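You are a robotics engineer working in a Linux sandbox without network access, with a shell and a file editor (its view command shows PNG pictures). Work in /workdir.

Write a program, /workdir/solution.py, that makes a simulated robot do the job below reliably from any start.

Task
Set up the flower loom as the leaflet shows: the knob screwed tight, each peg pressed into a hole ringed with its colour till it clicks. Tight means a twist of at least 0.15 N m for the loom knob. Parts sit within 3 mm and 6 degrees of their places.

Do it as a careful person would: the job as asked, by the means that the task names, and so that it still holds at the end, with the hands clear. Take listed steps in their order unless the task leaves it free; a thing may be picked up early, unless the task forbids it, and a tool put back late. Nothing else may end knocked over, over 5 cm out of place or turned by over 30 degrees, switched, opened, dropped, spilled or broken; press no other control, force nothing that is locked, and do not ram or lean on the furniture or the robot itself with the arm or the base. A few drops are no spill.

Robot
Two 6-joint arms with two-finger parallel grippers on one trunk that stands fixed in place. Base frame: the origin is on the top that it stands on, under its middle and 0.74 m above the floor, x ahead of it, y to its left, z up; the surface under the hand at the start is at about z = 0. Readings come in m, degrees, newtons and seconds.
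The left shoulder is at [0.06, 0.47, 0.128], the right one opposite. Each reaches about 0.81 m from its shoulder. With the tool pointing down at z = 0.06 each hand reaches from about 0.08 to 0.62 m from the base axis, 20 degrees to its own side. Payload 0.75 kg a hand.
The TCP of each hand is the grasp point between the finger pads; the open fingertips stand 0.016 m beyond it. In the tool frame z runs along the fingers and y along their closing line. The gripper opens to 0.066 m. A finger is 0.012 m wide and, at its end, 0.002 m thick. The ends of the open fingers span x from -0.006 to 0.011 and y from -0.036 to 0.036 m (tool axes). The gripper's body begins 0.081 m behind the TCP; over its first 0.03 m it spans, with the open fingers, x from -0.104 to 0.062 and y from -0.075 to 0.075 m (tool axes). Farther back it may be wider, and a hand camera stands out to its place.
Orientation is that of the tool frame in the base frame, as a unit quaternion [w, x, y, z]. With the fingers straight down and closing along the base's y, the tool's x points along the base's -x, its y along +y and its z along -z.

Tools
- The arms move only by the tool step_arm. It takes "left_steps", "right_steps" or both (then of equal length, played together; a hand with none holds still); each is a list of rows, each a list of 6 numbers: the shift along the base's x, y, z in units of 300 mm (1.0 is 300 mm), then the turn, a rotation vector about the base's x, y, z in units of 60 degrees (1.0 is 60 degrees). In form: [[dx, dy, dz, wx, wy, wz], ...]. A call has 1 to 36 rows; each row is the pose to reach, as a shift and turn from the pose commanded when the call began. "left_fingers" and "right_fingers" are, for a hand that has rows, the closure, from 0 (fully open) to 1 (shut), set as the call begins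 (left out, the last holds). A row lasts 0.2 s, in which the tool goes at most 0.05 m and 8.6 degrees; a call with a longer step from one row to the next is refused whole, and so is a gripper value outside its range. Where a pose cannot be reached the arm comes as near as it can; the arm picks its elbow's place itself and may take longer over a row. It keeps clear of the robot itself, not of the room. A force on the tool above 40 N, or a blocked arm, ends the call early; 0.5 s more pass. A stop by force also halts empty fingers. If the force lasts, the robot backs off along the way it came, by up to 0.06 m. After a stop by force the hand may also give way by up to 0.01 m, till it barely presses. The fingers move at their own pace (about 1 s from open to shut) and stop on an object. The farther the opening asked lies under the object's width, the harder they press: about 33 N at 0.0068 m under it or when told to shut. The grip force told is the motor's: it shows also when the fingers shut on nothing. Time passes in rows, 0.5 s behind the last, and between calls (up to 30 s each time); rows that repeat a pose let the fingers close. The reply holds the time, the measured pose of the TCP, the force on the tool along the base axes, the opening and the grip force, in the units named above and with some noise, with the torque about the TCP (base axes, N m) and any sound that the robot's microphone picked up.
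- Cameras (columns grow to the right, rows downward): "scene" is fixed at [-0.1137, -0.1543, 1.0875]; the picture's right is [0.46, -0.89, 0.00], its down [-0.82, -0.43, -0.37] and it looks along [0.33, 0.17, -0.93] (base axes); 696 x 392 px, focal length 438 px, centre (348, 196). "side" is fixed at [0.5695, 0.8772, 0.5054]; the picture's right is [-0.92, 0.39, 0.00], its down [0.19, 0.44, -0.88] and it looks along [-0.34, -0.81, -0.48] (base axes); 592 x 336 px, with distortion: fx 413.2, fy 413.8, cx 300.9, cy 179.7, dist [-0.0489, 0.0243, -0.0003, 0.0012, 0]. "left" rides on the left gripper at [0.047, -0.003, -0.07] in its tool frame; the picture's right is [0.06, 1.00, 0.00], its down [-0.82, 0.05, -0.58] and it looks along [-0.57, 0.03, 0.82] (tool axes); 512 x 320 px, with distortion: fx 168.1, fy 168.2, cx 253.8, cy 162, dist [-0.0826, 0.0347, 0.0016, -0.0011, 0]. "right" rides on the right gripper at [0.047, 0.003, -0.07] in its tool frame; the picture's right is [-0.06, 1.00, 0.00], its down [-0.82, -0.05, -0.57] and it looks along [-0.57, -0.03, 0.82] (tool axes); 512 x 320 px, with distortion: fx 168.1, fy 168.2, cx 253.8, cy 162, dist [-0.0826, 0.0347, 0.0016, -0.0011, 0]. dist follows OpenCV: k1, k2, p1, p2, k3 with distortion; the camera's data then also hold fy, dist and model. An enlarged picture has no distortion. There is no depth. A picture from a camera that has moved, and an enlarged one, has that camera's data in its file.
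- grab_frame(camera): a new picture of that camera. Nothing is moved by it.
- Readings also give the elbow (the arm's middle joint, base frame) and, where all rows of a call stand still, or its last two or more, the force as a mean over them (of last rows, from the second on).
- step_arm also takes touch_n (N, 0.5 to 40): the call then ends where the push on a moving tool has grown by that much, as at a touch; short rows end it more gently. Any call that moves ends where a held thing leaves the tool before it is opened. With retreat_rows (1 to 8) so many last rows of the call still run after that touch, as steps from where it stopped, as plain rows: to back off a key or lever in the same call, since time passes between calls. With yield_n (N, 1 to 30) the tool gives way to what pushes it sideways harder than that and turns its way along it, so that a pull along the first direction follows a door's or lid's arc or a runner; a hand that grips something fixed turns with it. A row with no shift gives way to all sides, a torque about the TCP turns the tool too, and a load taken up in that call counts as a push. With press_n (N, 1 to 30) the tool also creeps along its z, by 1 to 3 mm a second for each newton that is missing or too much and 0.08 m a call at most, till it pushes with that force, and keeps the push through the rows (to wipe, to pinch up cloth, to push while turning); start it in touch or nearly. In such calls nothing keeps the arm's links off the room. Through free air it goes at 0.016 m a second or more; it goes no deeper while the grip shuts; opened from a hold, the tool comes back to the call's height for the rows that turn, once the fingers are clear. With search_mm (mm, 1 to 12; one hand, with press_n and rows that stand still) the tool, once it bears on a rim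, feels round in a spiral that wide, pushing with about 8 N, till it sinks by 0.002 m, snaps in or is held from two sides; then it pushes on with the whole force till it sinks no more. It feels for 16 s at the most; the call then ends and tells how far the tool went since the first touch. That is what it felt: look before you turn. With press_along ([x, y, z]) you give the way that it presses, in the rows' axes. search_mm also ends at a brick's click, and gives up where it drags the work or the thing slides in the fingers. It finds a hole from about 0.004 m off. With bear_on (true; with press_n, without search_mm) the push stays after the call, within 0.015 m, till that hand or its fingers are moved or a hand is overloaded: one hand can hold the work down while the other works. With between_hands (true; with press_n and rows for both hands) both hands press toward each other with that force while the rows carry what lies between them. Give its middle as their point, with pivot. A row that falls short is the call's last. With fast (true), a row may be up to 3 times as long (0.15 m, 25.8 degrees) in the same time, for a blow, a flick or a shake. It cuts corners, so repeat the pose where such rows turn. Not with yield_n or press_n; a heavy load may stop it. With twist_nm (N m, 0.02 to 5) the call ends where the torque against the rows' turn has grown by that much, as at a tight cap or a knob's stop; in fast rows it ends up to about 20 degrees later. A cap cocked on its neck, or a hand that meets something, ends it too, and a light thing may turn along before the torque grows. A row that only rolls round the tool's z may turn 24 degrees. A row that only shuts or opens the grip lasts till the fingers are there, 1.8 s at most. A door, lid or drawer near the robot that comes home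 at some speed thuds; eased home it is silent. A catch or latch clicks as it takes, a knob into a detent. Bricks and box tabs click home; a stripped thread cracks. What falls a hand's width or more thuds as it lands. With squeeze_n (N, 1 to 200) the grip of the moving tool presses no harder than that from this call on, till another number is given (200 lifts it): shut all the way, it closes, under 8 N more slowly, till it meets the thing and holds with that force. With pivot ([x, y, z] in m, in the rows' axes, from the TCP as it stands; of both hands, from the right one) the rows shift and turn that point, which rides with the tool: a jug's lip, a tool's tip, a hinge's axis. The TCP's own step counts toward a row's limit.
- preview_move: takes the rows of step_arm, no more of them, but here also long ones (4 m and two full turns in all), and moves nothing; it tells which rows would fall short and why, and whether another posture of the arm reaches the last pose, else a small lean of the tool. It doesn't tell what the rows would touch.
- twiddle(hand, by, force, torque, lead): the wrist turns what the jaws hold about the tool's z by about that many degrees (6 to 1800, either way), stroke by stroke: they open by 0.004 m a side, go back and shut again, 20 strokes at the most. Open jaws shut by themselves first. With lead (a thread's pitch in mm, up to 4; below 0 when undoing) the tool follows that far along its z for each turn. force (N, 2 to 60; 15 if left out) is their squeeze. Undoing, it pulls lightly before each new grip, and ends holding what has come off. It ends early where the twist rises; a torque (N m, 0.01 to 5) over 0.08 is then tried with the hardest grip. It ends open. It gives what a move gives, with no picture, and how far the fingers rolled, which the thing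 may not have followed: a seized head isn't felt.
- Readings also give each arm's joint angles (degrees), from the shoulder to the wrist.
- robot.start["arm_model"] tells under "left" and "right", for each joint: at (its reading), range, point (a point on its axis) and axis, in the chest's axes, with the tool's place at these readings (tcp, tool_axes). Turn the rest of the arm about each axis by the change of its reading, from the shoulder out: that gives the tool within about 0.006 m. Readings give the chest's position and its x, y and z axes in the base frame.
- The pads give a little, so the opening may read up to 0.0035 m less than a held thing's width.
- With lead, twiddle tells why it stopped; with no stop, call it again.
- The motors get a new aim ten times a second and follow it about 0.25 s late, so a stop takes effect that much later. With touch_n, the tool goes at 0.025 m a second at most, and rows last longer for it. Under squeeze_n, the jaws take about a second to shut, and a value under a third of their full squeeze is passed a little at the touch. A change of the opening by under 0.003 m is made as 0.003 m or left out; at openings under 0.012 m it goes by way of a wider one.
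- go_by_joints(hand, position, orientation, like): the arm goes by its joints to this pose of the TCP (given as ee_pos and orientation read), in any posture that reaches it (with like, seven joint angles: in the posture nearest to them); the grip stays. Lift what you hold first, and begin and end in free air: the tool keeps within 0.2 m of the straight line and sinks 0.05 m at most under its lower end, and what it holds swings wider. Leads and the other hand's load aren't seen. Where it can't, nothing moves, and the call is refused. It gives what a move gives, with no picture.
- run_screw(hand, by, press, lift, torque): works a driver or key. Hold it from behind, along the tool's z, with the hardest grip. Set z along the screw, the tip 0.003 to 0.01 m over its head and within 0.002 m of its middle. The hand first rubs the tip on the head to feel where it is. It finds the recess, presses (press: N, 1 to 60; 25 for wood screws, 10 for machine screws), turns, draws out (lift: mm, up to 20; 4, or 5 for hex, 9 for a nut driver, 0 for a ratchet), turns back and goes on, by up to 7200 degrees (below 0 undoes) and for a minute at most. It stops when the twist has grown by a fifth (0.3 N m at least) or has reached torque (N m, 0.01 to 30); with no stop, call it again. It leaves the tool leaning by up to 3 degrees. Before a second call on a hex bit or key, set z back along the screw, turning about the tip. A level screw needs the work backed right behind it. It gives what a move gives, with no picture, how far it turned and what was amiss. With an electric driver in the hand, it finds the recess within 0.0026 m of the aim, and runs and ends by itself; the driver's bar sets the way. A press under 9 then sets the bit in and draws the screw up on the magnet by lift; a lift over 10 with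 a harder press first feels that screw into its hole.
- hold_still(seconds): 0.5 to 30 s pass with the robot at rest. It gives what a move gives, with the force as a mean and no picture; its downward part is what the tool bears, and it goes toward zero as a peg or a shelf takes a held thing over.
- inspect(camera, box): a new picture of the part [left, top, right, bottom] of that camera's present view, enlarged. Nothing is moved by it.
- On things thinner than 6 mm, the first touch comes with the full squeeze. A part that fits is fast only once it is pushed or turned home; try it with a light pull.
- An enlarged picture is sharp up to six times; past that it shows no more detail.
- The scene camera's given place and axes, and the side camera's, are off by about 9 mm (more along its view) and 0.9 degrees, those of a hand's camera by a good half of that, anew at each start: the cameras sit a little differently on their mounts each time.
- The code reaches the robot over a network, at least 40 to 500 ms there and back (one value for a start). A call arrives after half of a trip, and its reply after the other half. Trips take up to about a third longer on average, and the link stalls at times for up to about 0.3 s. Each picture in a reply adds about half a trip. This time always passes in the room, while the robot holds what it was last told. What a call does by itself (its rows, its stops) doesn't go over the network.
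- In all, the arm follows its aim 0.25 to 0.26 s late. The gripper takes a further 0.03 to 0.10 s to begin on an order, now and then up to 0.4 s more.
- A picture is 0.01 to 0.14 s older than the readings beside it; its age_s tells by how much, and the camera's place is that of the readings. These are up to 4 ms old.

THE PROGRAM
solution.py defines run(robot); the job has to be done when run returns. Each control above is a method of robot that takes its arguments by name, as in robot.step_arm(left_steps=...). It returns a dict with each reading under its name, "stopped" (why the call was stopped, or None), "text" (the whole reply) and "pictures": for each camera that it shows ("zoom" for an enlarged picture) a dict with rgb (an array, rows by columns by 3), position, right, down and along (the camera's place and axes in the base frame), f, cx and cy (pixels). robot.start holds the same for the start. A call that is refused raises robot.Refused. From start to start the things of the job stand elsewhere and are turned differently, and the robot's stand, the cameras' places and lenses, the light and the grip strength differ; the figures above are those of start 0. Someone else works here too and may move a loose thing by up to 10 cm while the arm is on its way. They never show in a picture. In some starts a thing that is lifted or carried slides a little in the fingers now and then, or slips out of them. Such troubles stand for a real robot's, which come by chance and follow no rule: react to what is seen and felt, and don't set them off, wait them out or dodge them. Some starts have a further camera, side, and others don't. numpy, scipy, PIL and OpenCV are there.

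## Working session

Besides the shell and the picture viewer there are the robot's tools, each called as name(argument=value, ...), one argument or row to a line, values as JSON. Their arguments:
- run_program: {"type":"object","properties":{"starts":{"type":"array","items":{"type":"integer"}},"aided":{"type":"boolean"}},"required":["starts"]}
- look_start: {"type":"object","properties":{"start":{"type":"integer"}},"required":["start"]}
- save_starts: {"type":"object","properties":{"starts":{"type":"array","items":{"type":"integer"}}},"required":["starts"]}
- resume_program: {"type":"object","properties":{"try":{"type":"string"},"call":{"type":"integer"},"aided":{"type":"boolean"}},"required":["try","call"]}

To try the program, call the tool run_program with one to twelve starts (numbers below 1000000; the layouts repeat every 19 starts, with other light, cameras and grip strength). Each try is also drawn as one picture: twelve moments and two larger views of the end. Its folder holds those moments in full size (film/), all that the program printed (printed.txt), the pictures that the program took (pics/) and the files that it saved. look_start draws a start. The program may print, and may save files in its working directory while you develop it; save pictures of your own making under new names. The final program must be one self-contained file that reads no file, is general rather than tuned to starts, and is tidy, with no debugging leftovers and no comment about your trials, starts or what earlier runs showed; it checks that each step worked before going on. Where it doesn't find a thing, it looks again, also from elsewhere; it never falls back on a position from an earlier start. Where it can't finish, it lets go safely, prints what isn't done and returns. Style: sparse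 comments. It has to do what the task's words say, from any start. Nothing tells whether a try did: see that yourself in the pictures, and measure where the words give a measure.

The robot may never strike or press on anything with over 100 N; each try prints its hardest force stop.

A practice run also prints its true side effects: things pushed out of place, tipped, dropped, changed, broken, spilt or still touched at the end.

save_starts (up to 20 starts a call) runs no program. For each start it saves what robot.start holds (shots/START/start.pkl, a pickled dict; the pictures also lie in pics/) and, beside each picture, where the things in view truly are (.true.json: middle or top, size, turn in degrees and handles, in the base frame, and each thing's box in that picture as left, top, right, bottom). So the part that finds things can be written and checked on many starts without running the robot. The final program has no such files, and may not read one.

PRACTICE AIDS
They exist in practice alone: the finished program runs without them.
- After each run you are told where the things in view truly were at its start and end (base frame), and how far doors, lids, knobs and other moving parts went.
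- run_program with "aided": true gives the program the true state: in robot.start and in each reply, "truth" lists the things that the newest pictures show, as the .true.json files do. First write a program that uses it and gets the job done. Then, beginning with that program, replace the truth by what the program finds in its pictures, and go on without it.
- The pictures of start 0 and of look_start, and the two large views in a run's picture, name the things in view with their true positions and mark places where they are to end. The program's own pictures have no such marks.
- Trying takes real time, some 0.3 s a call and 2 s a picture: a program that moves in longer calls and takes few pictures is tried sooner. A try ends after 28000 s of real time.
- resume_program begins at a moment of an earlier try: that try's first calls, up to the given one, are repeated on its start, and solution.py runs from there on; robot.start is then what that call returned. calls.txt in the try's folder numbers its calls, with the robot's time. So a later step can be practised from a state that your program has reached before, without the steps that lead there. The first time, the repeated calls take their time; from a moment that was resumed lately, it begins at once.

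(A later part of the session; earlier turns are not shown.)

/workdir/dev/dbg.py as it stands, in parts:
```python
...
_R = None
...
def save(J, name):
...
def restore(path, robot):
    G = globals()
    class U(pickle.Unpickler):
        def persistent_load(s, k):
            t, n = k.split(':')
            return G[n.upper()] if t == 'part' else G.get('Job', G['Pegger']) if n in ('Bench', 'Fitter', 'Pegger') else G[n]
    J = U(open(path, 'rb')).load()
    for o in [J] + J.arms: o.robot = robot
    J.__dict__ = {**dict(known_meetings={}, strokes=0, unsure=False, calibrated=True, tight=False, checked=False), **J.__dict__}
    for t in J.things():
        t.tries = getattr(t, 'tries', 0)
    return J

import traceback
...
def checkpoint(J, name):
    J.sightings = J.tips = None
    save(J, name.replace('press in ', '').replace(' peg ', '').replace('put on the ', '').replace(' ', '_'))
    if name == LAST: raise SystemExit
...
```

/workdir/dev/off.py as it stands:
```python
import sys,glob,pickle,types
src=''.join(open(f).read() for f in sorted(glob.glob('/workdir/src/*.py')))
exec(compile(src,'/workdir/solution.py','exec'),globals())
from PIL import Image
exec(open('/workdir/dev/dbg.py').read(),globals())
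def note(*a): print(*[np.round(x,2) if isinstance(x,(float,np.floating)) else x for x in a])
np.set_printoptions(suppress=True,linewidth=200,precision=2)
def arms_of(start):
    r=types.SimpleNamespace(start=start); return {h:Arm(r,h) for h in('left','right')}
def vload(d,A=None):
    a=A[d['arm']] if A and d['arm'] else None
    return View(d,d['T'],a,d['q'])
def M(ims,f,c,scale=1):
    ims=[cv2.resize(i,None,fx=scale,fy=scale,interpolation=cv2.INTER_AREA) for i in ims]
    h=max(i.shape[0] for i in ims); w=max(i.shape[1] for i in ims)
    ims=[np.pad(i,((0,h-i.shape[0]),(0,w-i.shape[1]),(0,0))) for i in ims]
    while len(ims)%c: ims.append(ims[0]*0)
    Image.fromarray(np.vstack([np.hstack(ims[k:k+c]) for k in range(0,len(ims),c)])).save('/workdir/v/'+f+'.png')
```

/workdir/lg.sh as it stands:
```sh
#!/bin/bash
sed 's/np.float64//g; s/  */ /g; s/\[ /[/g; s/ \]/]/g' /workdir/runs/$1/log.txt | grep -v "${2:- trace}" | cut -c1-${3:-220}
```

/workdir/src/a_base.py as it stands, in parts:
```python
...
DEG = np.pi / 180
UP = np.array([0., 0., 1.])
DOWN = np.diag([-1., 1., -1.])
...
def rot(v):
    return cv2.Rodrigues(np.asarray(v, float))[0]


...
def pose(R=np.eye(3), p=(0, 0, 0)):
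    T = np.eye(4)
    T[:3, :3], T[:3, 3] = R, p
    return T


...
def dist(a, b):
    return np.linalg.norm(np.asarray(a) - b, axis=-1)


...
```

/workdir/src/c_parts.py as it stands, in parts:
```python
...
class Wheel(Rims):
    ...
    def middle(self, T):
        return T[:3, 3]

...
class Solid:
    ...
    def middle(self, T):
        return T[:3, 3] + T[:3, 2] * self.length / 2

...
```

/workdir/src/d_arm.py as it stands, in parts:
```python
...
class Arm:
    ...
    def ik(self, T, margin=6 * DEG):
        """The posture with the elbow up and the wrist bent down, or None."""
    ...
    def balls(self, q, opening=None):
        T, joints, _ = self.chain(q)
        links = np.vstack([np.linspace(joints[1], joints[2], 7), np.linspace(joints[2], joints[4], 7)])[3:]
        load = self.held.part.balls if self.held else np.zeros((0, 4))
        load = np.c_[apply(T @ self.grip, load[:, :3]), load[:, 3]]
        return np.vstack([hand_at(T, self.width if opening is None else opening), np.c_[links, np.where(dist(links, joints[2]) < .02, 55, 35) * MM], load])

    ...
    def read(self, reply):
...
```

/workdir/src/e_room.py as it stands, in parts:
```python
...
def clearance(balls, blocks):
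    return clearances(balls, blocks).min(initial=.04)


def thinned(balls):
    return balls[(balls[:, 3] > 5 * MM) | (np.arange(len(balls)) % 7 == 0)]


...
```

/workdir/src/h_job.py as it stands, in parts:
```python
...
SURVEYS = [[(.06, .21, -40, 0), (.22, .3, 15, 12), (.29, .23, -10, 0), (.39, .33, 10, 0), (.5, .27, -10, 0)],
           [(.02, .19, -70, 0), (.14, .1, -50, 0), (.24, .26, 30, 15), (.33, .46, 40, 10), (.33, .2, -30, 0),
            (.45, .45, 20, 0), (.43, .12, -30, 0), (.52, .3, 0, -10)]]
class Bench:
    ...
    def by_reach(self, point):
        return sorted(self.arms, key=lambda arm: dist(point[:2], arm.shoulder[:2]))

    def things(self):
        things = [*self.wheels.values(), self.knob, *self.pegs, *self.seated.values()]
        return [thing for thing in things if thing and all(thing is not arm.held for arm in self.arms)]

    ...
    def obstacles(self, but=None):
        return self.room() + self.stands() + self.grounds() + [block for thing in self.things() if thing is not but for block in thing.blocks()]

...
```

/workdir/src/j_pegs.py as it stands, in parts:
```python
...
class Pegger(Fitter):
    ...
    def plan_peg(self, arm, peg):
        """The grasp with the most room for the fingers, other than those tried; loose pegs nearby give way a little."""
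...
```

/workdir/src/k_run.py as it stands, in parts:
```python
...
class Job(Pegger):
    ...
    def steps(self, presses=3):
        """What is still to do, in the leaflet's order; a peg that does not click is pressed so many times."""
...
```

```bash
cd /workdir && grep -h "take [rdk]" runs/024_start*/log.txt | sed 's/  */ /g' | cut -c1-80 | head -20; python3 - <<'E'
s=open('dev/dbg.py').read()
a=s.index("    J.__dict__ = {**dict("); b=s.index("    return J\n",a)
s=s[:a]+'''    J.__dict__ = {**dict(scene_camera=np.array([-.1137,-.1543,1.0875]), chance=np.random.default_rng(0)), **J.__dict__}
    for a in J.arms: a.__dict__.setdefault('gripping', False)
    for t in J.things():
        t.__dict__ = {**dict(visits=0, tried=[], presses=0, clicked=t in J.seated.values()), **t.__dict__}
'''+s[b:]
s=s.replace("""    save(J, name.replace('press in ', '')""","""    name = name + ('_%d' % _R.t if name == 'look round' or name in [n for n, *_ in J.steps()] else '')
    save(J, name.replace('press in ', '')""")
open('dev/dbg.py','w').write(s)
E
cat > dev/t22.py <<'E'
import sys,time; sys.path.insert(0,'/workdir/dev')
from off import *
for s in sys.argv[1:]:
    J=restore(f'/workdir/runs/024_start{s}/knob.pkl',None)
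    print('== start',s)
    blocks=J.obstacles()
    for a in J.arms:
        out=[]
        for x,y,yaw,lean in SURVEYS[0]+SURVEYS[1]:
            R = rot([0, lean * DEG, 0]) @ rot(UP * yaw * DEG * a.side) @ DOWN
            q=a.ik(pose(R,(x,y*a.side,.235)))
            out.append(None if q is None else round(clearance(thinned(a.balls(q)),blocks)*1e3))
        print(a.name,out)
    for p in J.pegs:
        t=time.time(); a=J.by_reach(p.middle)[0]
        print(p.colour[0],np.round(p.middle*1e3),'r',round(dist(p.middle[:2],a.shoulder[:2])*1e3),end=' ')
        try: J.plan_peg(a,p)
        except Failed as e: print(e)
        if time.time()-t>3: print('   slow',round(time.time()-t,1))
E
python3 dev/t22.py 1 3 5 | sed 's/  */ /g'
```

```text
 188.6 take ring [-0. 1. 0.] width 25.9 [0.2 0.4 0.5]
 239.4 take disc [-0.5 1.8 0.1] width 28.9 [-0.7 1.5 0.3]
 293.3 take knob [ 1.1 -0.4 0.1] width 26.7 [ 1.1 -0.5 0.3]
 223.6 take ring [ 0.5 -0.7 0.9] width 25.8 [ 0.5 -0.8 1.3]
 288.7 take disc [-0. 0.4 -0.3] width 28.9 [0.6 0.2 0.2]
 353.0 take knob [ 0.2 0.4 -0.6] width 26.8 [0.9 0.7 0.2]
 202.8 take ring [ 0.4 0.4 -1. ] width 26.2 [1.1 0.4 0.1]
 259.8 take disc [0.7 0.7 0.5] width 28.9 [0.7 0.8 0.3]
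 319.1 take knob [-0.2 0.4 -0.7] width 26.9 [0.3 0.6 0.6]
 234.2 take ring [-0.6 -0.9 0.6] width 25.6 [-0.7 -1.1 0.9]
 299.4 take disc [-0.3 0.6 -0.6] width 29.0 [-0.1 0.8 -0.3]
 366.9 take knob [ 0.1 -0.3 1. ] width 26.8 [ 0.3 -0.7 2.1]
 290.5 take ring [1.5 0.9 0.4] width 26.0 [1.5 0.6 0.6]
 340.3 take disc [ 0.2 -1.3 0.3] width 28.8 [ 0.3 -1.7 0.7]
 398.2 take knob [-0.4 0.4 0.3] width 26.9 [-0.3 -0. 0.8]
 218.7 take ring [0.2 0.2 0.3] width 25.9 [0.2 0.6 0.6]
 278.6 take disc [0.5 0.3 0.5] width 29.4 [0.6 0.2 0.7]
 345.8 take knob [ 2.3 -0.6 1.3] width 26.9 [ 3.3 -0.3 1. ]
== start 1
left [40, 40, 40, 40, 25, 40, 40, 40, 40, 40, 40, 40, 31]
right [40, 40, 40, 40, 25, 26, 40, 40, 40, 40, 40, 40, 31]
p [ 84. 202. 9.] r 269 plan shaft 24.0 [ 7.6 40. 40. 4.25 40. ] 0.0 tool z [ 1.64 -0.5 -99.99]
p [ 123. -327. 8.] r 157 plan shaft 18.0 [ 4.6 40. 14.48 -0.63 21.19] 1.0 tool z [ -4.13 -42.08 -90.62]
p [254. 351. 28.] r 228 plan head 26.0 [ 7. 23.05 15.2 33.18 40. ] 0.0 tool z [-26.95 0.13 -96.3 ]
p [ 266. -431. 7.] r 209 plan shaft 24.0 [ 7.6 31.25 40. 2.4 9.27] 0.0 tool z [ 1.14 -0.18 -99.99]
r [ 192. -291. 6.] r 222 plan shaft 24.0 [ 7.6 5.29 27.62 1.69 40. ] 0.0 tool z [ -1.19 -4.37 -99.9 ]
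r [105. 317. 8.] r 159 plan shaft 18.0 [ 4.6 40. 40. -0.29 20.44] 1.0 tool z [-29.15 30.61 -90.62]
r [ 319. -177. 9.] r 391 plan shaft 24.0 [ 7.6 36.02 35. -0.89 40. ] 0.0 tool z [-12.66 -15.16 -98.03]
r [262. 315. 11.] r 254 plan ends 58.0 [ 2. 0.44 -3.84 0.91 40. ] 4.5 tool z [ -0.2 1.03 -99.99]
 slow 9.2
t [198. 239. 6.] r 269 plan shaft 24.0 [ 7.6 4.37 40. 1.27 40. ] 0.0 tool z [ 1.31 4.83 -99.87]
t [ 141. -260. 8.] r 225 plan shaft 24.0 [ 7.6 40. 29.57 3.32 40. ] 0.0 tool z [ 0.82 0.87 -99.99]
t [236. 392. 32.] r 193 plan head 26.0 [ 7. 24.96 14.75 36.96 40. ] 0.0 tool z [-25.22 0.17 -96.77]
t [ 493. -399. 10.] r 439 plan shaft 24.0 [ 7.6 40. 9.31 -0.93 40. ] 0.0 tool z [ -0.34 -0.2 -100. ]
y [293. 433. 10.] r 236 plan shaft 24.0 [ 7.6 20.17 28.39 0.17 34.65] 0.0 tool z [ 5. -21.61 -97.51]
y [282. 207. 9.] r 343 plan shaft 24.0 [ 7.6 12.34 40. 0.86 40. ] 0.48 tool z [-14.49 15.75 -97.68]
y [ 249. -194. 10.] r 335 plan shaft 18.0 [ 4.6 3.9 40. -0.81 40. ] 1.75 tool z [ -4.02 -42.08 -90.63]
y [ 484. -358. 10.] r 439 plan shaft 24.0 [ 7.6 40. 17.73 -0.49 40. ] 0.0 tool z [ -1.48 0.82 -99.99]
== start 3
left [40, 40, 40, 40, 25, 40, 40, 40, 40, 40, 40, 40, 31]
right [40, 40, 40, 40, 25, 26, 40, 40, 40, 40, 40, 40, 31]
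p [132. 204. 6.] r 275 plan shaft 24.0 [ 7.6 37.45 16.18 1.12 40. ] 0.0 tool z [ 0.47 -0.79 -100. ]
p [ 262. -373. 10.] r 224 plan ends 60.0 [ 6. 4.71 36.84 -0.19 40. ] 4.0 tool z [ 0.1 0.77 -100. ]
p [ 83. -307. 5.] r 164 plan shaft 24.0 [ 7.6 40. 30.75 -1.24 23.44] 0.6 tool z [-15.37 -19.99 -96.77]
p [250. 217. 31.] r 316 plan head 26.0 [ 7. 24.1 33.27 36.1 40. ] 0.0 tool z [-25.58 -1.01 -96.67]
r [171. 301. 9.] r 202 plan shaft 24.0 [ 7.6 4.49 37.84 3.03 17.68] 0.0 tool z [ -0.19 -0.38 -100. ]
r [ 75. -240. 7.] r 231 plan shaft 24.0 [ 7.6 40. 29.37 2.81 40. ] 0.0 tool z [ -1.98 -1.2 -99.97]
r [232. 347. 13.] r 211 plan ends 58.0 [ 2. 0.41 -2.94 2.24 19.24] 3.5 tool z [ -0.9 -3.39 -99.94]
 slow 8.1
r [ 471. -412. 7.] r 415 plan shaft 24.0 [ 7.6 40. 30.1 -0.78 40. ] 0.48 tool z [-20.09 -16.31 -96.59]
t [ 87. 188. 9.] r 283 plan shaft 24.0 [ 7.6 40. 16.99 2.05 40. ] 0.48 tool z [-20.78 -0.69 -97.81]
t [ 52. -163. 9.] r 307 plan shaft 24.0 [ 7.6 40. 40. 4.01 40. ] 0.0 tool z [ 0.95 -0.58 -99.99]
t [256. 379. 12.] r 216 plan ends 60.0 [ 6. 4.08 12.39 -0.97 17.12] 4.0 tool z [ 8.83 0.02 -99.61]
t [ 270. -466. 9.] r 209 plan shaft 24.0 [ 7.6 28.74 40. 4.11 30.33] 0.0 tool z [ -7.83 5.51 -99.54]
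y [173. 378. 9.] r 145 plan shaft 18.0 [ 4.6 5.48 16.67 -0.37 8.1 ] 1.68 tool z [ -3.03 51.58 -85.61]
y [ 403. -449. 7.] r 343 plan shaft 24.0 [ 7.6 38.46 6.94 -0.41 40. ] 0.48 tool z [ 17.72 15.04 -97.26]
y [277. 216. 10.] r 335 plan shaft 14.0 [ 2.6 3.71 1.55 -0.7 40. ] 1.23 tool z [-20.66 2.36 -97.81]
y [ 422. -409. 9.] r 367 plan shaft 24.0 [ 7.6 40. 5.55 -0.22 40. ] 0.75 tool z [ 1.66 3.56 -99.92]
== start 5
left [40, 40, 40, 40, 25, 40, 40, 40, 40, 40, 40, 40, 31]
right [40, 40, 40, 40, 25, 26, 40, 40, 40, 40, 40, 40, 31]
p [ 90. -188. 6.] r 284 plan shaft 24.0 [ 7.6 40. 40. 0.93 40. ] 0.0 tool z [ -4. -2.06 -99.9 ]
p [162. 238. 5.] r 254 plan shaft 24.0 [ 7.6 40. 38.62 0.05 40. ] 0.0 tool z [ 1.17 -0.54 -99.99]
p [ 466. -337. 15.] r 427 plan shaft 24.0 [ 7.6 40. 40. 3.96 40. ] 0.0 tool z [ -2.22 0.1 -99.98]
p [294. 414. 12.] r 241 plan ends 60.0 [ 6. 17.51 8.03 2.37 40. ] 3.0 tool z [ 0.39 -0.26 -100. ]
r [140. 301. 6.] r 187 plan shaft 18.0 [ 4.6 40. 26.95 -0.48 19.66] 0.48 tool z [-19.98 8.58 -97.61]
r [ 92. -282. 6.] r 190 plan shaft 24.0 [ 7.6 40. 40. 1.19 9.82] 0.0 tool z [ 0.15 -0.69 -100. ]
r [ 244. -184. 8.] r 340 plan shaft 24.0 [ 7.6 6.67 12.56 -0.65 40. ] 0.48 tool z [-10.06 -21.22 -97.2 ]
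r [190. 466. 8.] r 130 plan shaft 14.0 [ 2.6 35.4 30.01 -1.42 7.2 ] 1.6 tool z [-47.69 6.45 -87.66]
t [ 268. -218. 10.] r 327 plan ends 58.0 [ 2. 1.69 13.36 -0.62 40. ] 3.0 tool z [ 0.44 2.13 -99.98]
t [273. 207. 9.] r 338 plan shaft 24.0 [ 7.6 12.16 40. 0.91 40. ] 0.48 tool z [ 3.31 20.53 -97.81]
t [ 157. -195. 7.] r 291 plan shaft 24.0 [ 7.6 40. 25.74 2.83 40. ] 0.0 tool z [ -0.26 0.45 -100. ]
t [118. 348. 8.] r 135 plan shaft 18.0 [ 4.6 40. 14.81 -1. 5.49] 1.0 tool z [ -3.47 42.19 -90.6 ]
y [ 480. -266. 14.] r 467 plan shaft 24.0 [ 7.6 40. 40. 3.04 40. ] 0.0 tool z [ -4.45 1.73 -99.89]
y [252. 280. 12.] r 270 plan any 14.0 [ 2.6 -0.58 40. -1.57 40. ] 4.32 tool z [-49.25 -0.8 -87.03]
 slow 9.0
y [270. 395. 12.] r 223 plan ends 58.0 [ 2. 1.67 -0.69 1.71 24.98] 4.6 tool z [ 25.85 -1.09 -96.59]
 slow 8.0
y [ 302. -350. 11.] r 271 plan ends 60.0 [ 6. 3.94 40. 0.96 40. ] 3.5 tool z [ 0.01 0.38 -100. ]
```

run_program(
  starts=[1,3,5,6,7,8],
)

```text
start 1: the program ran to its end; ended at 732 s after 339 calls; force stops 0; side effects: none; picture: runs/032_start1/film.png
truly, at the start (base frame, m): loom base middle [0.293, -0.001, 0.035], turned 27.0 degrees; loom ring middle [0.413, 0.32, 0.013], turned -90.0 degrees; loom disc middle [0.421, -0.233, 0.021], turned -147.0 degrees; loom knob middle [0.24, -0.405, 0.013], turned -12.0 degrees; loom peg middle [0.147, -0.26, 0.006], turned 47.0 degrees; loom peg middle [0.285, 0.207, 0.01], turned -76.0 degrees; loom peg middle [0.202, 0.239, 0.006], turned 165.0 degrees; loom peg middle [0.491, -0.355, 0.012], turned 61.0 degrees; loom peg middle [0.24, 0.392, 0.032], turned -90.0 degrees; loom peg middle [0.255, -0.194, 0.012], turned 86.0 degrees; loom peg middle [0.5, -0.398, 0.01], turned -84.0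 degrees; loom peg middle [0.297, 0.433, 0.009], turned 135.0 degrees; loom peg middle [0.087, 0.202, 0.006], turned -17.0 degrees; loom peg middle [0.325, -0.176, 0.008], turned 100.0 degrees; loom peg middle [0.258, 0.35, 0.03], turned 91.0 degrees; loom peg middle [0.199, -0.29, 0.006], turned 76.0 degrees
truly, at the end (base frame, m): loom base middle [0.29, -0.004, 0.035], turned 23.0 degrees; loom ring middle [0.29, -0.004, 0.035], turned -157.0 degrees; loom disc middle [0.29, -0.004, 0.043], turned -157.0 degrees; loom knob middle [0.29, -0.004, 0.068], turned 71.0 degrees; loom peg middle [0.147, -0.26, 0.006], turned 47.0 degrees; loom peg middle [0.285, 0.207, 0.01], turned -75.0 degrees; loom peg middle [0.202, 0.239, 0.006], turned 165.0 degrees; loom peg middle [0.491, -0.355, 0.012], turned 61.0 degrees; loom peg middle [0.24, 0.392, 0.032], turned -90.0 degrees; loom peg middle [0.255, -0.193, 0.012], turned 86.0 degrees; loom peg middle [0.5, -0.398, 0.01], turned -85.0 degrees; loom peg middle [0.297, 0.433, 0.009], turned 135.0 degrees; loom peg middle [0.087, 0.202, 0.006], turned -17.0 degrees; loom peg middle [0.325, -0.176, 0.008], turned 99.0 degrees; loom peg middle [0.258, 0.35, 0.03], turned 91.0 degrees; loom peg middle [0.199, -0.29, 0.006], turned 76.0 degrees
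Could not press in purple peg 1 this time: can't multiply sequence by non-int of type 'numpy.bool'.
Could not press in purple peg 1 this time: can't multiply sequence by non-int of type 'numpy.bool'.
Could not press in purple peg 1 this time: can't multiply sequence by non-int of type 'numpy.bool'.
Could not press in purple peg 1 this time: can't multiply sequence by non-int of type 'numpy.bool'.
Could not press in purple peg 1 this time: no loose purple peg was found.
Could not press in purple peg 1 this time: can't multiply sequence by non-int of type 'numpy.bool'.

start 3: the program ran to its end; ended at 714 s after 316 calls; force stops 0; side effects: none; picture: runs/032_start3/film.png
truly, at the start (base frame, m): loom base middle [0.213, -0.037, 0.035], turned -7.0 degrees; loom ring middle [0.456, 0.326, 0.013], turned 128.0 degrees; loom disc middle [0.411, -0.275, 0.021], turned 177.0 degrees; loom knob middle [0.296, -0.227, 0.014], turned 179.0 degrees; loom peg middle [0.045, -0.162, 0.006], turned -32.0 degrees; loom peg middle [0.269, 0.213, 0.012], turned -6.0 degrees; loom peg middle [0.079, 0.187, 0.006], turned 91.0 degrees; loom peg middle [0.396, -0.447, 0.01], turned -14.0 degrees; loom peg middle [0.246, 0.376, 0.012], turned -86.0 degrees; loom peg middle [0.415, -0.407, 0.012], turned 154.0 degrees; loom peg middle [0.264, -0.469, 0.006], turned -122.0 degrees; loom peg middle [0.164, 0.377, 0.006], turned -107.0 degrees; loom peg middle [0.124, 0.202, 0.006], turned 121.0 degrees; loom peg middle [0.465, -0.41, 0.01], turned -59.0 degrees; loom peg middle [0.242, 0.215, 0.032], turned -91.0 degrees; loom peg middle [0.069, -0.239, 0.006], turned -149.0 degrees
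truly, at the end (base frame, m): loom base middle [0.213, -0.038, 0.035], turned -8.0 degrees; loom ring middle [0.213, -0.038, 0.035], turned 82.0 degrees; loom disc middle [0.213, -0.038, 0.043], turned -98.0 degrees; loom knob middle [0.213, -0.038, 0.068], turned 172.0 degrees; loom peg middle [0.045, -0.162, 0.006], turned -32.0 degrees; loom peg middle [0.269, 0.213, 0.012], turned -6.0 degrees; loom peg middle [0.079, 0.187, 0.006], turned 91.0 degrees; loom peg middle [0.396, -0.447, 0.01], turned -14.0 degrees; loom peg middle [0.246, 0.376, 0.012], turned -86.0 degrees; loom peg middle [0.415, -0.407, 0.012], turned 154.0 degrees; loom peg middle [0.264, -0.469, 0.006], turned -122.0 degrees; loom peg middle [0.164, 0.377, 0.006], turned -107.0 degrees; loom peg middle [0.124, 0.202, 0.006], turned 121.0 degrees; loom peg middle [0.465, -0.41, 0.01], turned -60.0 degrees; loom peg middle [0.242, 0.215, 0.032], turned -91.0 degrees; loom peg middle [0.069, -0.239, 0.006], turned -149.0 degrees
Could not press in purple peg 1 this time: can't multiply sequence by non-int of type 'numpy.bool'.
Could not press in purple peg 1 this time: can't multiply sequence by non-int of type 'numpy.bool'.
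Could not press in purple peg 1 this time: can't multiply sequence by non-int of type 'numpy.bool'.
Could not press in purple peg 1 this time: can't multiply sequence by non-int of type 'numpy.bool'.
Could not press in purple peg 1 this time: no loose purple peg was found.
Could not press in purple peg 1 this time: can't multiply sequence by non-int of type 'numpy.bool'.

start 5: the program ran to its end; ended at 711 s after 333 calls; force stops 0; side effects: none; picture: runs/032_start5/film.png
truly, at the start (base frame, m): loom base middle [0.341, -0.008, 0.035], turned 62.0 degrees; loom ring middle [0.41, 0.351, 0.013], turned -2.0 degrees; loom disc middle [0.375, -0.25, 0.021], turned 97.0 degrees; loom knob middle [0.416, -0.401, 0.014], turned -75.0 degrees; loom peg middle [0.155, -0.195, 0.006], turned 119.0 degrees; loom peg middle [0.249, 0.279, 0.024], turned -88.0 degrees; loom peg middle [0.115, 0.351, 0.006], turned 8.0 degrees; loom peg middle [0.479, -0.262, 0.012], turned -111.0 degrees; loom peg middle [0.27, 0.207, 0.006], turned 172.0 degrees; loom peg middle [0.303, -0.348, 0.012], turned 179.0 degrees; loom peg middle [0.267, -0.217, 0.012], turned -10.0 degrees; loom peg middle [0.267, 0.396, 0.012], turned -9.0 degrees; loom peg middle [0.159, 0.239, 0.006], turned -24.0 degrees; loom peg middle [0.242, -0.183, 0.01], turned -165.0 degrees; loom peg middle [0.291, 0.415, 0.012], turned -125.0 degrees; loom peg middle [0.092, -0.283, 0.006], turned -77.0 degrees
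truly, at the end (base frame, m): loom base middle [0.342, -0.003, 0.035], turned 60.0 degrees; loom ring middle [0.342, -0.004, 0.035], turned -30.0 degrees; loom disc middle [0.342, -0.003, 0.043], turned 151.0 degrees; loom knob middle [0.342, -0.003, 0.068], turned -7.0 degrees; loom peg middle [0.155, -0.195, 0.006], turned 119.0 degrees; loom peg middle [0.25, 0.279, 0.024], turned -88.0 degrees; loom peg middle [0.115, 0.351, 0.006], turned 8.0 degrees; loom peg middle [0.479, -0.262, 0.012], turned -111.0 degrees; loom peg middle [0.27, 0.207, 0.006], turned 172.0 degrees; loom peg middle [0.303, -0.348, 0.012], turned 179.0 degrees; loom peg middle [0.267, -0.217, 0.012], turned -10.0 degrees; loom peg middle [0.267, 0.396, 0.012], turned -9.0 degrees; loom peg middle [0.159, 0.239, 0.006], turned -24.0 degrees; loom peg middle [0.242, -0.183, 0.01], turned -165.0 degrees; loom peg middle [0.291, 0.415, 0.012], turned -125.0 degrees; loom peg middle [0.092, -0.283, 0.006], turned -77.0 degrees
Could not press in purple peg 1 this time: can't multiply sequence by non-int of type 'numpy.bool'.
Could not press in purple peg 1 this time: can't multiply sequence by non-int of type 'numpy.bool'.
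Could not press in purple peg 1 this time: can't multiply sequence by non-int of type 'numpy.bool'.
Could not press in purple peg 1 this time: can't multiply sequence by non-int of type 'numpy.bool'.
Could not press in purple peg 1 this time: no loose purple peg was found.
Could not press in purple peg 1 this time: can't multiply sequence by non-int of type 'numpy.bool'.

start 6: the program ran to its end; ended at 657 s after 355 calls; force stops 0; side effects: none; picture: runs/032_start6/film.png
truly, at the start (base frame, m): loom base middle [0.241, -0.004, 0.035], turned 172.0 degrees; loom ring middle [0.449, 0.403, 0.013], turned 119.0 degrees; loom disc middle [0.445, -0.204, 0.021], turned 22.0 degrees; loom knob middle [0.463, -0.34, 0.016], turned -114.0 degrees; loom peg middle [0.105, -0.231, 0.006], turned -69.0 degrees; loom peg middle [0.209, 0.392, 0.006], turned 169.0 degrees; loom peg middle [0.117, 0.24, 0.006], turned -67.0 degrees; loom peg middle [0.342, -0.292, 0.012], turned 86.0 degrees; loom peg middle [0.378, 0.21, 0.01], turned -78.0 degrees; loom peg middle [0.39, -0.3, 0.012], turned 1.0 degrees; loom peg middle [0.328, -0.349, 0.012], turned 63.0 degrees; loom peg middle [0.364, 0.247, 0.012], turned -56.0 degrees; loom peg middle [0.224, 0.145, 0.006], turned 88.0 degrees; loom peg middle [0.393, -0.356, 0.012], turned 147.0 degrees; loom peg middle [0.312, 0.283, 0.012], turned 3.0 degrees; loom peg middle [0.173, -0.207, 0.006], turned 26.0 degrees
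truly, at the end (base frame, m): loom base middle [0.241, -0.004, 0.035], turned 171.0 degrees; loom ring middle [0.241, -0.004, 0.035], turned 81.0 degrees; loom disc middle [0.241, -0.004, 0.043], turned 81.0 degrees; loom knob middle [0.241, -0.004, 0.068], turned -62.0 degrees; loom peg middle [0.105, -0.231, 0.006], turned -69.0 degrees; loom peg middle [0.209, 0.392, 0.006], turned 169.0 degrees; loom peg middle [0.117, 0.24, 0.006], turned -67.0 degrees; loom peg middle [0.342, -0.292, 0.012], turned 86.0 degrees; loom peg middle [0.378, 0.211, 0.01], turned -78.0 degrees; loom peg middle [0.39, -0.3, 0.012], turned 1.0 degrees; loom peg middle [0.328, -0.349, 0.012], turned 63.0 degrees; loom peg middle [0.364, 0.247, 0.012], turned -56.0 degrees; loom peg middle [0.224, 0.145, 0.006], turned 88.0 degrees; loom peg middle [0.393, -0.356, 0.012], turned 147.0 degrees; loom peg middle [0.312, 0.283, 0.012], turned 3.0 degrees; loom peg middle [0.173, -0.207, 0.006], turned 26.0 degrees
Could not put on the ring this time: the ring was not seen in the hand.
Could not put on the disc this time: the right arm was stopped: stopped in row 9 (right hand): the held thing left the tool; the commanded pose is now the measured one.
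Could not clear the right hand this time: the disc slipped out of the right hand.
Could not press in purple peg 1 this time: can't multiply sequence by non-int of type 'numpy.bool'.
Could not press in purple peg 1 this time: can't multiply sequence by non-int of type 'numpy.bool'.
Could not press in purple peg 1 this time: can't multiply sequence by non-int of type 'numpy.bool'.

start 7: the program ran to its end; ended at 711 s after 344 calls; force stops 0; side effects: none; picture: runs/032_start7/film.png
truly, at the start (base frame, m): loom base middle [0.37, 0.012, 0.035], turned 36.0 degrees; loom ring middle [0.458, 0.348, 0.013], turned -84.0 degrees; loom disc middle [0.462, -0.309, 0.021], turned -70.0 degrees; loom knob middle [0.331, -0.421, 0.013], turned -146.0 degrees; loom peg middle [0.226, -0.201, 0.01], turned 24.0 degrees; loom peg middle [0.458, 0.203, 0.008], turned -49.0 degrees; loom peg middle [0.065, 0.219, 0.006], turned -88.0 degrees; loom peg middle [0.345, -0.262, 0.012], turned 18.0 degrees; loom peg middle [0.281, 0.22, 0.012], turned -77.0 degrees; loom peg middle [0.43, -0.418, 0.008], turned -85.0 degrees; loom peg middle [0.314, -0.245, 0.012], turned 13.0 degrees; loom peg middle [0.266, 0.384, 0.03], turned -45.0 degrees; loom peg middle [0.165, 0.214, 0.006], turned 118.0 degrees; loom peg middle [0.518, -0.408, 0.008], turned -64.0 degrees; loom peg middle [0.248, 0.224, 0.012], turned 115.0 degrees; loom peg middle [0.146, -0.269, 0.006], turned -135.0 degrees
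truly, at the end (base frame, m): loom base middle [0.371, 0.014, 0.035], turned 34.0 degrees; loom ring middle [0.371, 0.013, 0.035], turned -146.0 degrees; loom disc middle [0.371, 0.014, 0.043], turned -56.0 degrees; loom knob middle [0.371, 0.014, 0.068], turned -90.0 degrees; loom peg middle [0.226, -0.201, 0.01], turned 23.0 degrees; loom peg middle [0.458, 0.203, 0.008], turned -50.0 degrees; loom peg middle [0.065, 0.219, 0.006], turned -88.0 degrees; loom peg middle [0.345, -0.262, 0.012], turned 18.0 degrees; loom peg middle [0.282, 0.22, 0.012], turned -77.0 degrees; loom peg middle [0.43, -0.418, 0.008], turned -84.0 degrees; loom peg middle [0.314, -0.245, 0.012], turned 13.0 degrees; loom peg middle [0.267, 0.384, 0.03], turned -45.0 degrees; loom peg middle [0.518, -0.407, 0.008], turned -64.0 degrees; loom peg middle [0.249, 0.224, 0.012], turned 115.0 degrees; loom peg middle [0.146, -0.269, 0.006], turned -135.0 degrees; loom peg middle [0.317, -0.363, 0.012], turned 52.0 degrees
Could not press in purple peg 1 this time: can't multiply sequence by non-int of type 'numpy.bool'.
Could not press in purple peg 1 this time: can't multiply sequence by non-int of type 'numpy.bool'.
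Could not press in purple peg 1 this time: can't multiply sequence by non-int of type 'numpy.bool'.
Could not press in purple peg 1 this time: can't multiply sequence by non-int of type 'numpy.bool'.
Could not press in purple peg 1 this time: can't multiply sequence by non-int of type 'numpy.bool'.
Could not press in purple peg 1 this time: can't multiply sequence by non-int of type 'numpy.bool'.

start 8: the program ran to its end; ended at 762 s after 332 calls; force stops 0; side effects: none; picture: runs/032_start8/film.png
truly, at the start (base frame, m): loom base middle [0.389, -0.062, 0.035], turned 10.0 degrees; loom ring middle [0.424, 0.315, 0.013], turned 23.0 degrees; loom disc middle [0.429, -0.314, 0.021], turned 77.0 degrees; loom knob middle [0.359, -0.48, 0.016], turned 153.0 degrees; loom peg middle [0.11, -0.28, 0.006], turned -28.0 degrees; loom peg middle [0.358, 0.178, 0.012], turned 55.0 degrees; loom peg middle [0.116, 0.124, 0.006], turned 116.0 degrees; loom peg middle [0.321, -0.349, 0.012], turned 1.0 degrees; loom peg middle [0.235, 0.335, 0.008], turned 143.0 degrees; loom peg middle [0.5, -0.499, 0.006], turned -83.0 degrees; loom peg middle [0.215, -0.444, 0.006], turned -171.0 degrees; loom peg middle [0.457, 0.11, 0.01], turned -22.0 degrees; loom peg middle [0.168, 0.147, 0.006], turned 98.0 degrees; loom peg middle [0.401, -0.449, 0.012], turned -60.0 degrees; loom peg middle [0.317, 0.164, 0.012], turned -155.0 degrees; loom peg middle [0.174, -0.27, 0.006], turned 56.0 degrees
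truly, at the end (base frame, m): loom base middle [0.386, -0.049, 0.035], turned 3.0 degrees; loom ring middle [0.385, -0.05, 0.035], turned 3.0 degrees; loom disc middle [0.386, -0.05, 0.043], turned 93.0 degrees; loom knob middle [0.386, -0.049, 0.068], turned 180.0 degrees; loom peg middle [0.11, -0.28, 0.006], turned -28.0 degrees; loom peg middle [0.358, 0.178, 0.012], turned 55.0 degrees; loom peg middle [0.116, 0.124, 0.006], turned 116.0 degrees; loom peg middle [0.324, -0.349, 0.012], turned 0.0 degrees; loom peg middle [0.235, 0.335, 0.008], turned 143.0 degrees; loom peg middle [0.5, -0.499, 0.006], turned -83.0 degrees; loom peg middle [0.215, -0.444, 0.006], turned -171.0 degrees; loom peg middle [0.457, 0.11, 0.01], turned -21.0 degrees; loom peg middle [0.168, 0.147, 0.006], turned 98.0 degrees; loom peg middle [0.402, -0.451, 0.012], turned -60.0 degrees; loom peg middle [0.317, 0.164, 0.012], turned -155.0 degrees; loom peg middle [0.174, -0.27, 0.006], turned 56.0 degrees
Could not press in purple peg 1 this time: can't multiply sequence by non-int of type 'numpy.bool'.
Could not press in purple peg 1 this time: can't multiply sequence by non-int of type 'numpy.bool'.
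Could not press in purple peg 1 this time: can't multiply sequence by non-int of type 'numpy.bool'.
Could not press in purple peg 1 this time: can't multiply sequence by non-int of type 'numpy.bool'.
Could not press in purple peg 1 this time: no loose purple peg was found.
Could not press in purple peg 1 this time: can't multiply sequence by non-int of type 'numpy.bool'.
```

```bash
cd /workdir && cat /tmp/mon.txt | tail -20 | tr '\n' '|'; echo; grep -n "\] \* (\|\] \* all\|\] \* bool\|\] \* int" src/*.py | cut -c1-190; for s in 1 3 5 6 7 8; do echo "== $s"; grep "wrench\|END\|saved screw" runs/032_start$s/log.txt | sed 's/  */ /g'; grep -c "left the tool" runs/032_start$s/log.txt; done; ./lg.sh 032_start6 "XXX" 150 | awk '$1>150 && $1<400'
```

```text
11:02:21 376 0.45 1|11:03:21 1458 0.35 19|11:04:21 2580 0.97 19|11:05:21 2803 6.75 19|11:06:21 2502 9.55 19|11:07:21 2231 4.94 19|11:08:21 2229 2.03 19|11:09:21 2279 1.66 19|11:10:21 2254 0.61 19|11:11:21 2244 0.28 19|11:12:21 2244 0.13 19|11:13:21 2242 0.05 19|11:14:21 2240 0.29 19|11:15:22 2046 2.06 16|11:16:22 675 2.20 4|11:17:22 373 0.91 1|
src/c_parts.py:136:        self.depth = np.min([dist(cells, a + np.clip((cells - a) @ (b - a) / ((b - a) @ (b - a)), 0, 1)[..., None] * (b - a))
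src/d_arm.py:265:            half = size / size[1] * np.clip(radius / depth * self.lens['f'] * (1 + n @ n / 2), size[1] / 12, size[1] / 2)
src/e_room.py:81:            yield [raised(start, a)] * (a > 0) + [raised(q, b)] * (b > 0)
src/e_room.py:86:            yield [raised(start, .04)] * (k % 2) + [middle] + [raised(q, .04)] * (k // 2 % 2)
src/g_find.py:66:            sightings += [(view, RACK[away.argmin()], px)] * int(away.min() < 7 * MM)
src/g_find.py:90:    d = np.abs(eye[:2] + rays[:, :2] * (levels - eye[2]) / rays[:, 2:]) - PLATE + corner
src/g_find.py:155:        found.extend([T] * all(dist(PEG.middle(T), PEG.middle(P)) > 8 * MM for P in found))
src/h_job.py:51:        return blocks + [box(I, (-.2, -.6, 0), (.7, .6, .08))] * (self.base is None)
src/h_job.py:112:            poses = (pose(R, (x, y * arm.side, .235) + self.chance.uniform(-1, 1, 3) * [1, 1, .3] * (spread + k * 3 * MM)) for k in range(20))
src/h_job.py:170:            self.tips += [(close[0], arm.width, px)] * (px is not None)
src/j_pegs.py:89:        levels = np.array([10, 26] + [48, 34] * bool(dist(place[:2], self.base[:2, 3]) < PLATE + radius)) * MM
src/j_pegs.py:104:                new += [peg] * (inside(peg) or all(dist(other.middle, peg.middle) > .03 for other in rest if other.colour == colour))
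src/k_run.py:45:        steps += [('put on the knob', self.set_knob)] * (self.knob not in self.mounted)
src/k_run.py:46:        steps += [('screw the knob tight', self.tighten_knob)] * (not self.tight)
src/k_run.py:52:        return steps + [('check the pegs', self.check_pegs)] * (not self.checked)
== 1
 504.6 wrench [0.7 7.7 7.6] 
 563.2 wrench [24.7 11.6 25.3 17. 14.5 19.3 6.8] 
 572.6 saved screw_the_knob_tight call 269
 731.0 END cpu 90.23 MB 524
1
== 3
 524.7 wrench [ 5.4 5.4 10.4] 
 547.1 wrench [32.5 36.5 24.3] 
 557.2 saved screw_the_knob_tight call 245
 713.1 END cpu 77.93 MB 524
0
== 5
 519.0 wrench [4. 8. 6.4] 
 544.6 wrench [24.2 25.8 22.5 19.6 24.1 25.3 24.2] 
 553.8 saved screw_the_knob_tight call 263
 710.0 END cpu 99.64 MB 524
1
== 6
 601.2 wrench [8.7 2.2 4.9] 
 621.8 wrench [31.9 28.4 25. 29.2 30.2] 
 629.1 saved screw_the_knob_tight call 339
 657.1 END cpu 93.42 MB 524
2
== 7
 505.1 wrench [5. 3.9 6.2] 
 525.5 wrench [32.1 30.9 31.3] 
 534.9 saved screw_the_knob_tight call 258
 710.6 END cpu 88.37 MB 524
0
== 8
 545.8 wrench [6.9 2.8 4.6] 
 568.1 wrench [3.1 2.9 2.9] 
 590.8 wrench [29.9 38.5 52. ] 
 601.1 saved screw_the_knob_tight call 264
 761.1 END cpu 96.55 MB 524
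1
 166.8 base left 2 [239.6 -3.1 -4.8] -8.67 0.95
 174.3 trace 15 [12 12 12 10 12 12 12 9]
 174.3 studied ring [450.5 401.1 19.6] 0.12 28.3
 179.4 trace 4 [0 10 12 12 0 8 12 0]
 186.5 take ring [-0.4 0.7 0.2] width 26.2 [0.3 -0.2 1.3]
 188.7 trace 2 [0 11 12 7 0 0 0 0]
 188.7 in hand [-0.1 1. 0. -0.7 -0.6 0.3]
 195.4 trace 2 [0 2 6 4 0 0 0 0]
 195.4 FAILED Failed('the ring was not seen in the hand')
 216.8 STEP put on the ring
 223.1 base left 2 [239.6 -3. -4.9] -8.68 0.95
 230.7 trace 15 [12 12 12 12 12 12 12 10]
 230.7 studied ring [450.8 402.1 19.6] 0.26 28.23
 235.6 trace 4 [0 10 12 12 0 8 12 0]
 242.6 take ring [-0.7 0.2 -0.8] width 26.2 [-0.2 0.6 0.3]
 244.8 trace 2 [0 10 12 7 0 0 0 0]
 244.8 in hand [-0.6 1.5 -0.1 -0.2 -0.7 0.3]
 251.6 trace 2 [0 11 12 7 0 0 0 0]
 251.6 in hand [0. 0. 0.3 -0.2 0.1 0.]
 254.0 trace 2 [0 11 12 7 0 0 0 0]
 254.0 in hand [0. 0. 0.2 -0.1 0. 0.]
 257.3 set_on 7.0 [-0. -0.2 7.] [0.7 -2.5 3.4] 
 258.9 set_on -4.0 [0.1 -0.4 1.5] [1.2 0.3 15.4] 
 269.8 trace 15 [12 12 12 12 12 12 11 10]
 269.8 studied ring [238.9 -3.5 38.5] 0.92 -8.63
 269.8 seat [-0.7 -0.5 1.4 0.9 -0.2 0.]
 269.8 saved ring call 149
 269.8 STEP put on the disc
 280.4 trace 13 [12 11 12 12 12 12 9 12]
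 280.4 studied ring [239. -6.4 43.6] 0.43 -8.04
 285.9 trace 16 [12 12 12 12 12 12 12 12]
 285.9 studied disc [443.1 -206.2 20.4] 0.36 44.96
 289.3 trace 7 [12 8 12 12 12 12 11 12]
 301.4 take disc [-0.8 0.7 -0.3] width 29.1 [-0.6 0.7 0.]
 304.0 STOPPED step_arm stopped in row 9 (right hand): the held thing left the tool; the commanded pose is now the measured one
 304.0 FAILED Stopped('the right arm was stopped: stopped in row 9 (right hand): the held thing left the tool; the commanded pose is now the measured 
 305.0 FAILED Lost('the disc slipped out of the right hand')
 311.8 STEP look round
 386.1 trace 12 [12 11 12 12 12 12 9 12]
 386.1 studied ring [238.7 -6.5 43.8] 0.39 -8.01
 386.1 stock [4, 4, 4, 4] [461.4 -342.2 14.6]
 386.1 saved look_round_386 call 214
 386.1 STEP put on the disc
 390.9 trace 13 [12 10 12 12 12 12 11 12]
 390.9 studied ring [238.8 -6.4 43.7] 0.43 -8.0
 396.3 trace 16 [12 12 12 12 12 12 12 12]
 396.3 studied disc [443.6 -207. 20.] 0.28 44.92
 399.6 trace 7 [12 9 12 12 12 12 12 12]
```

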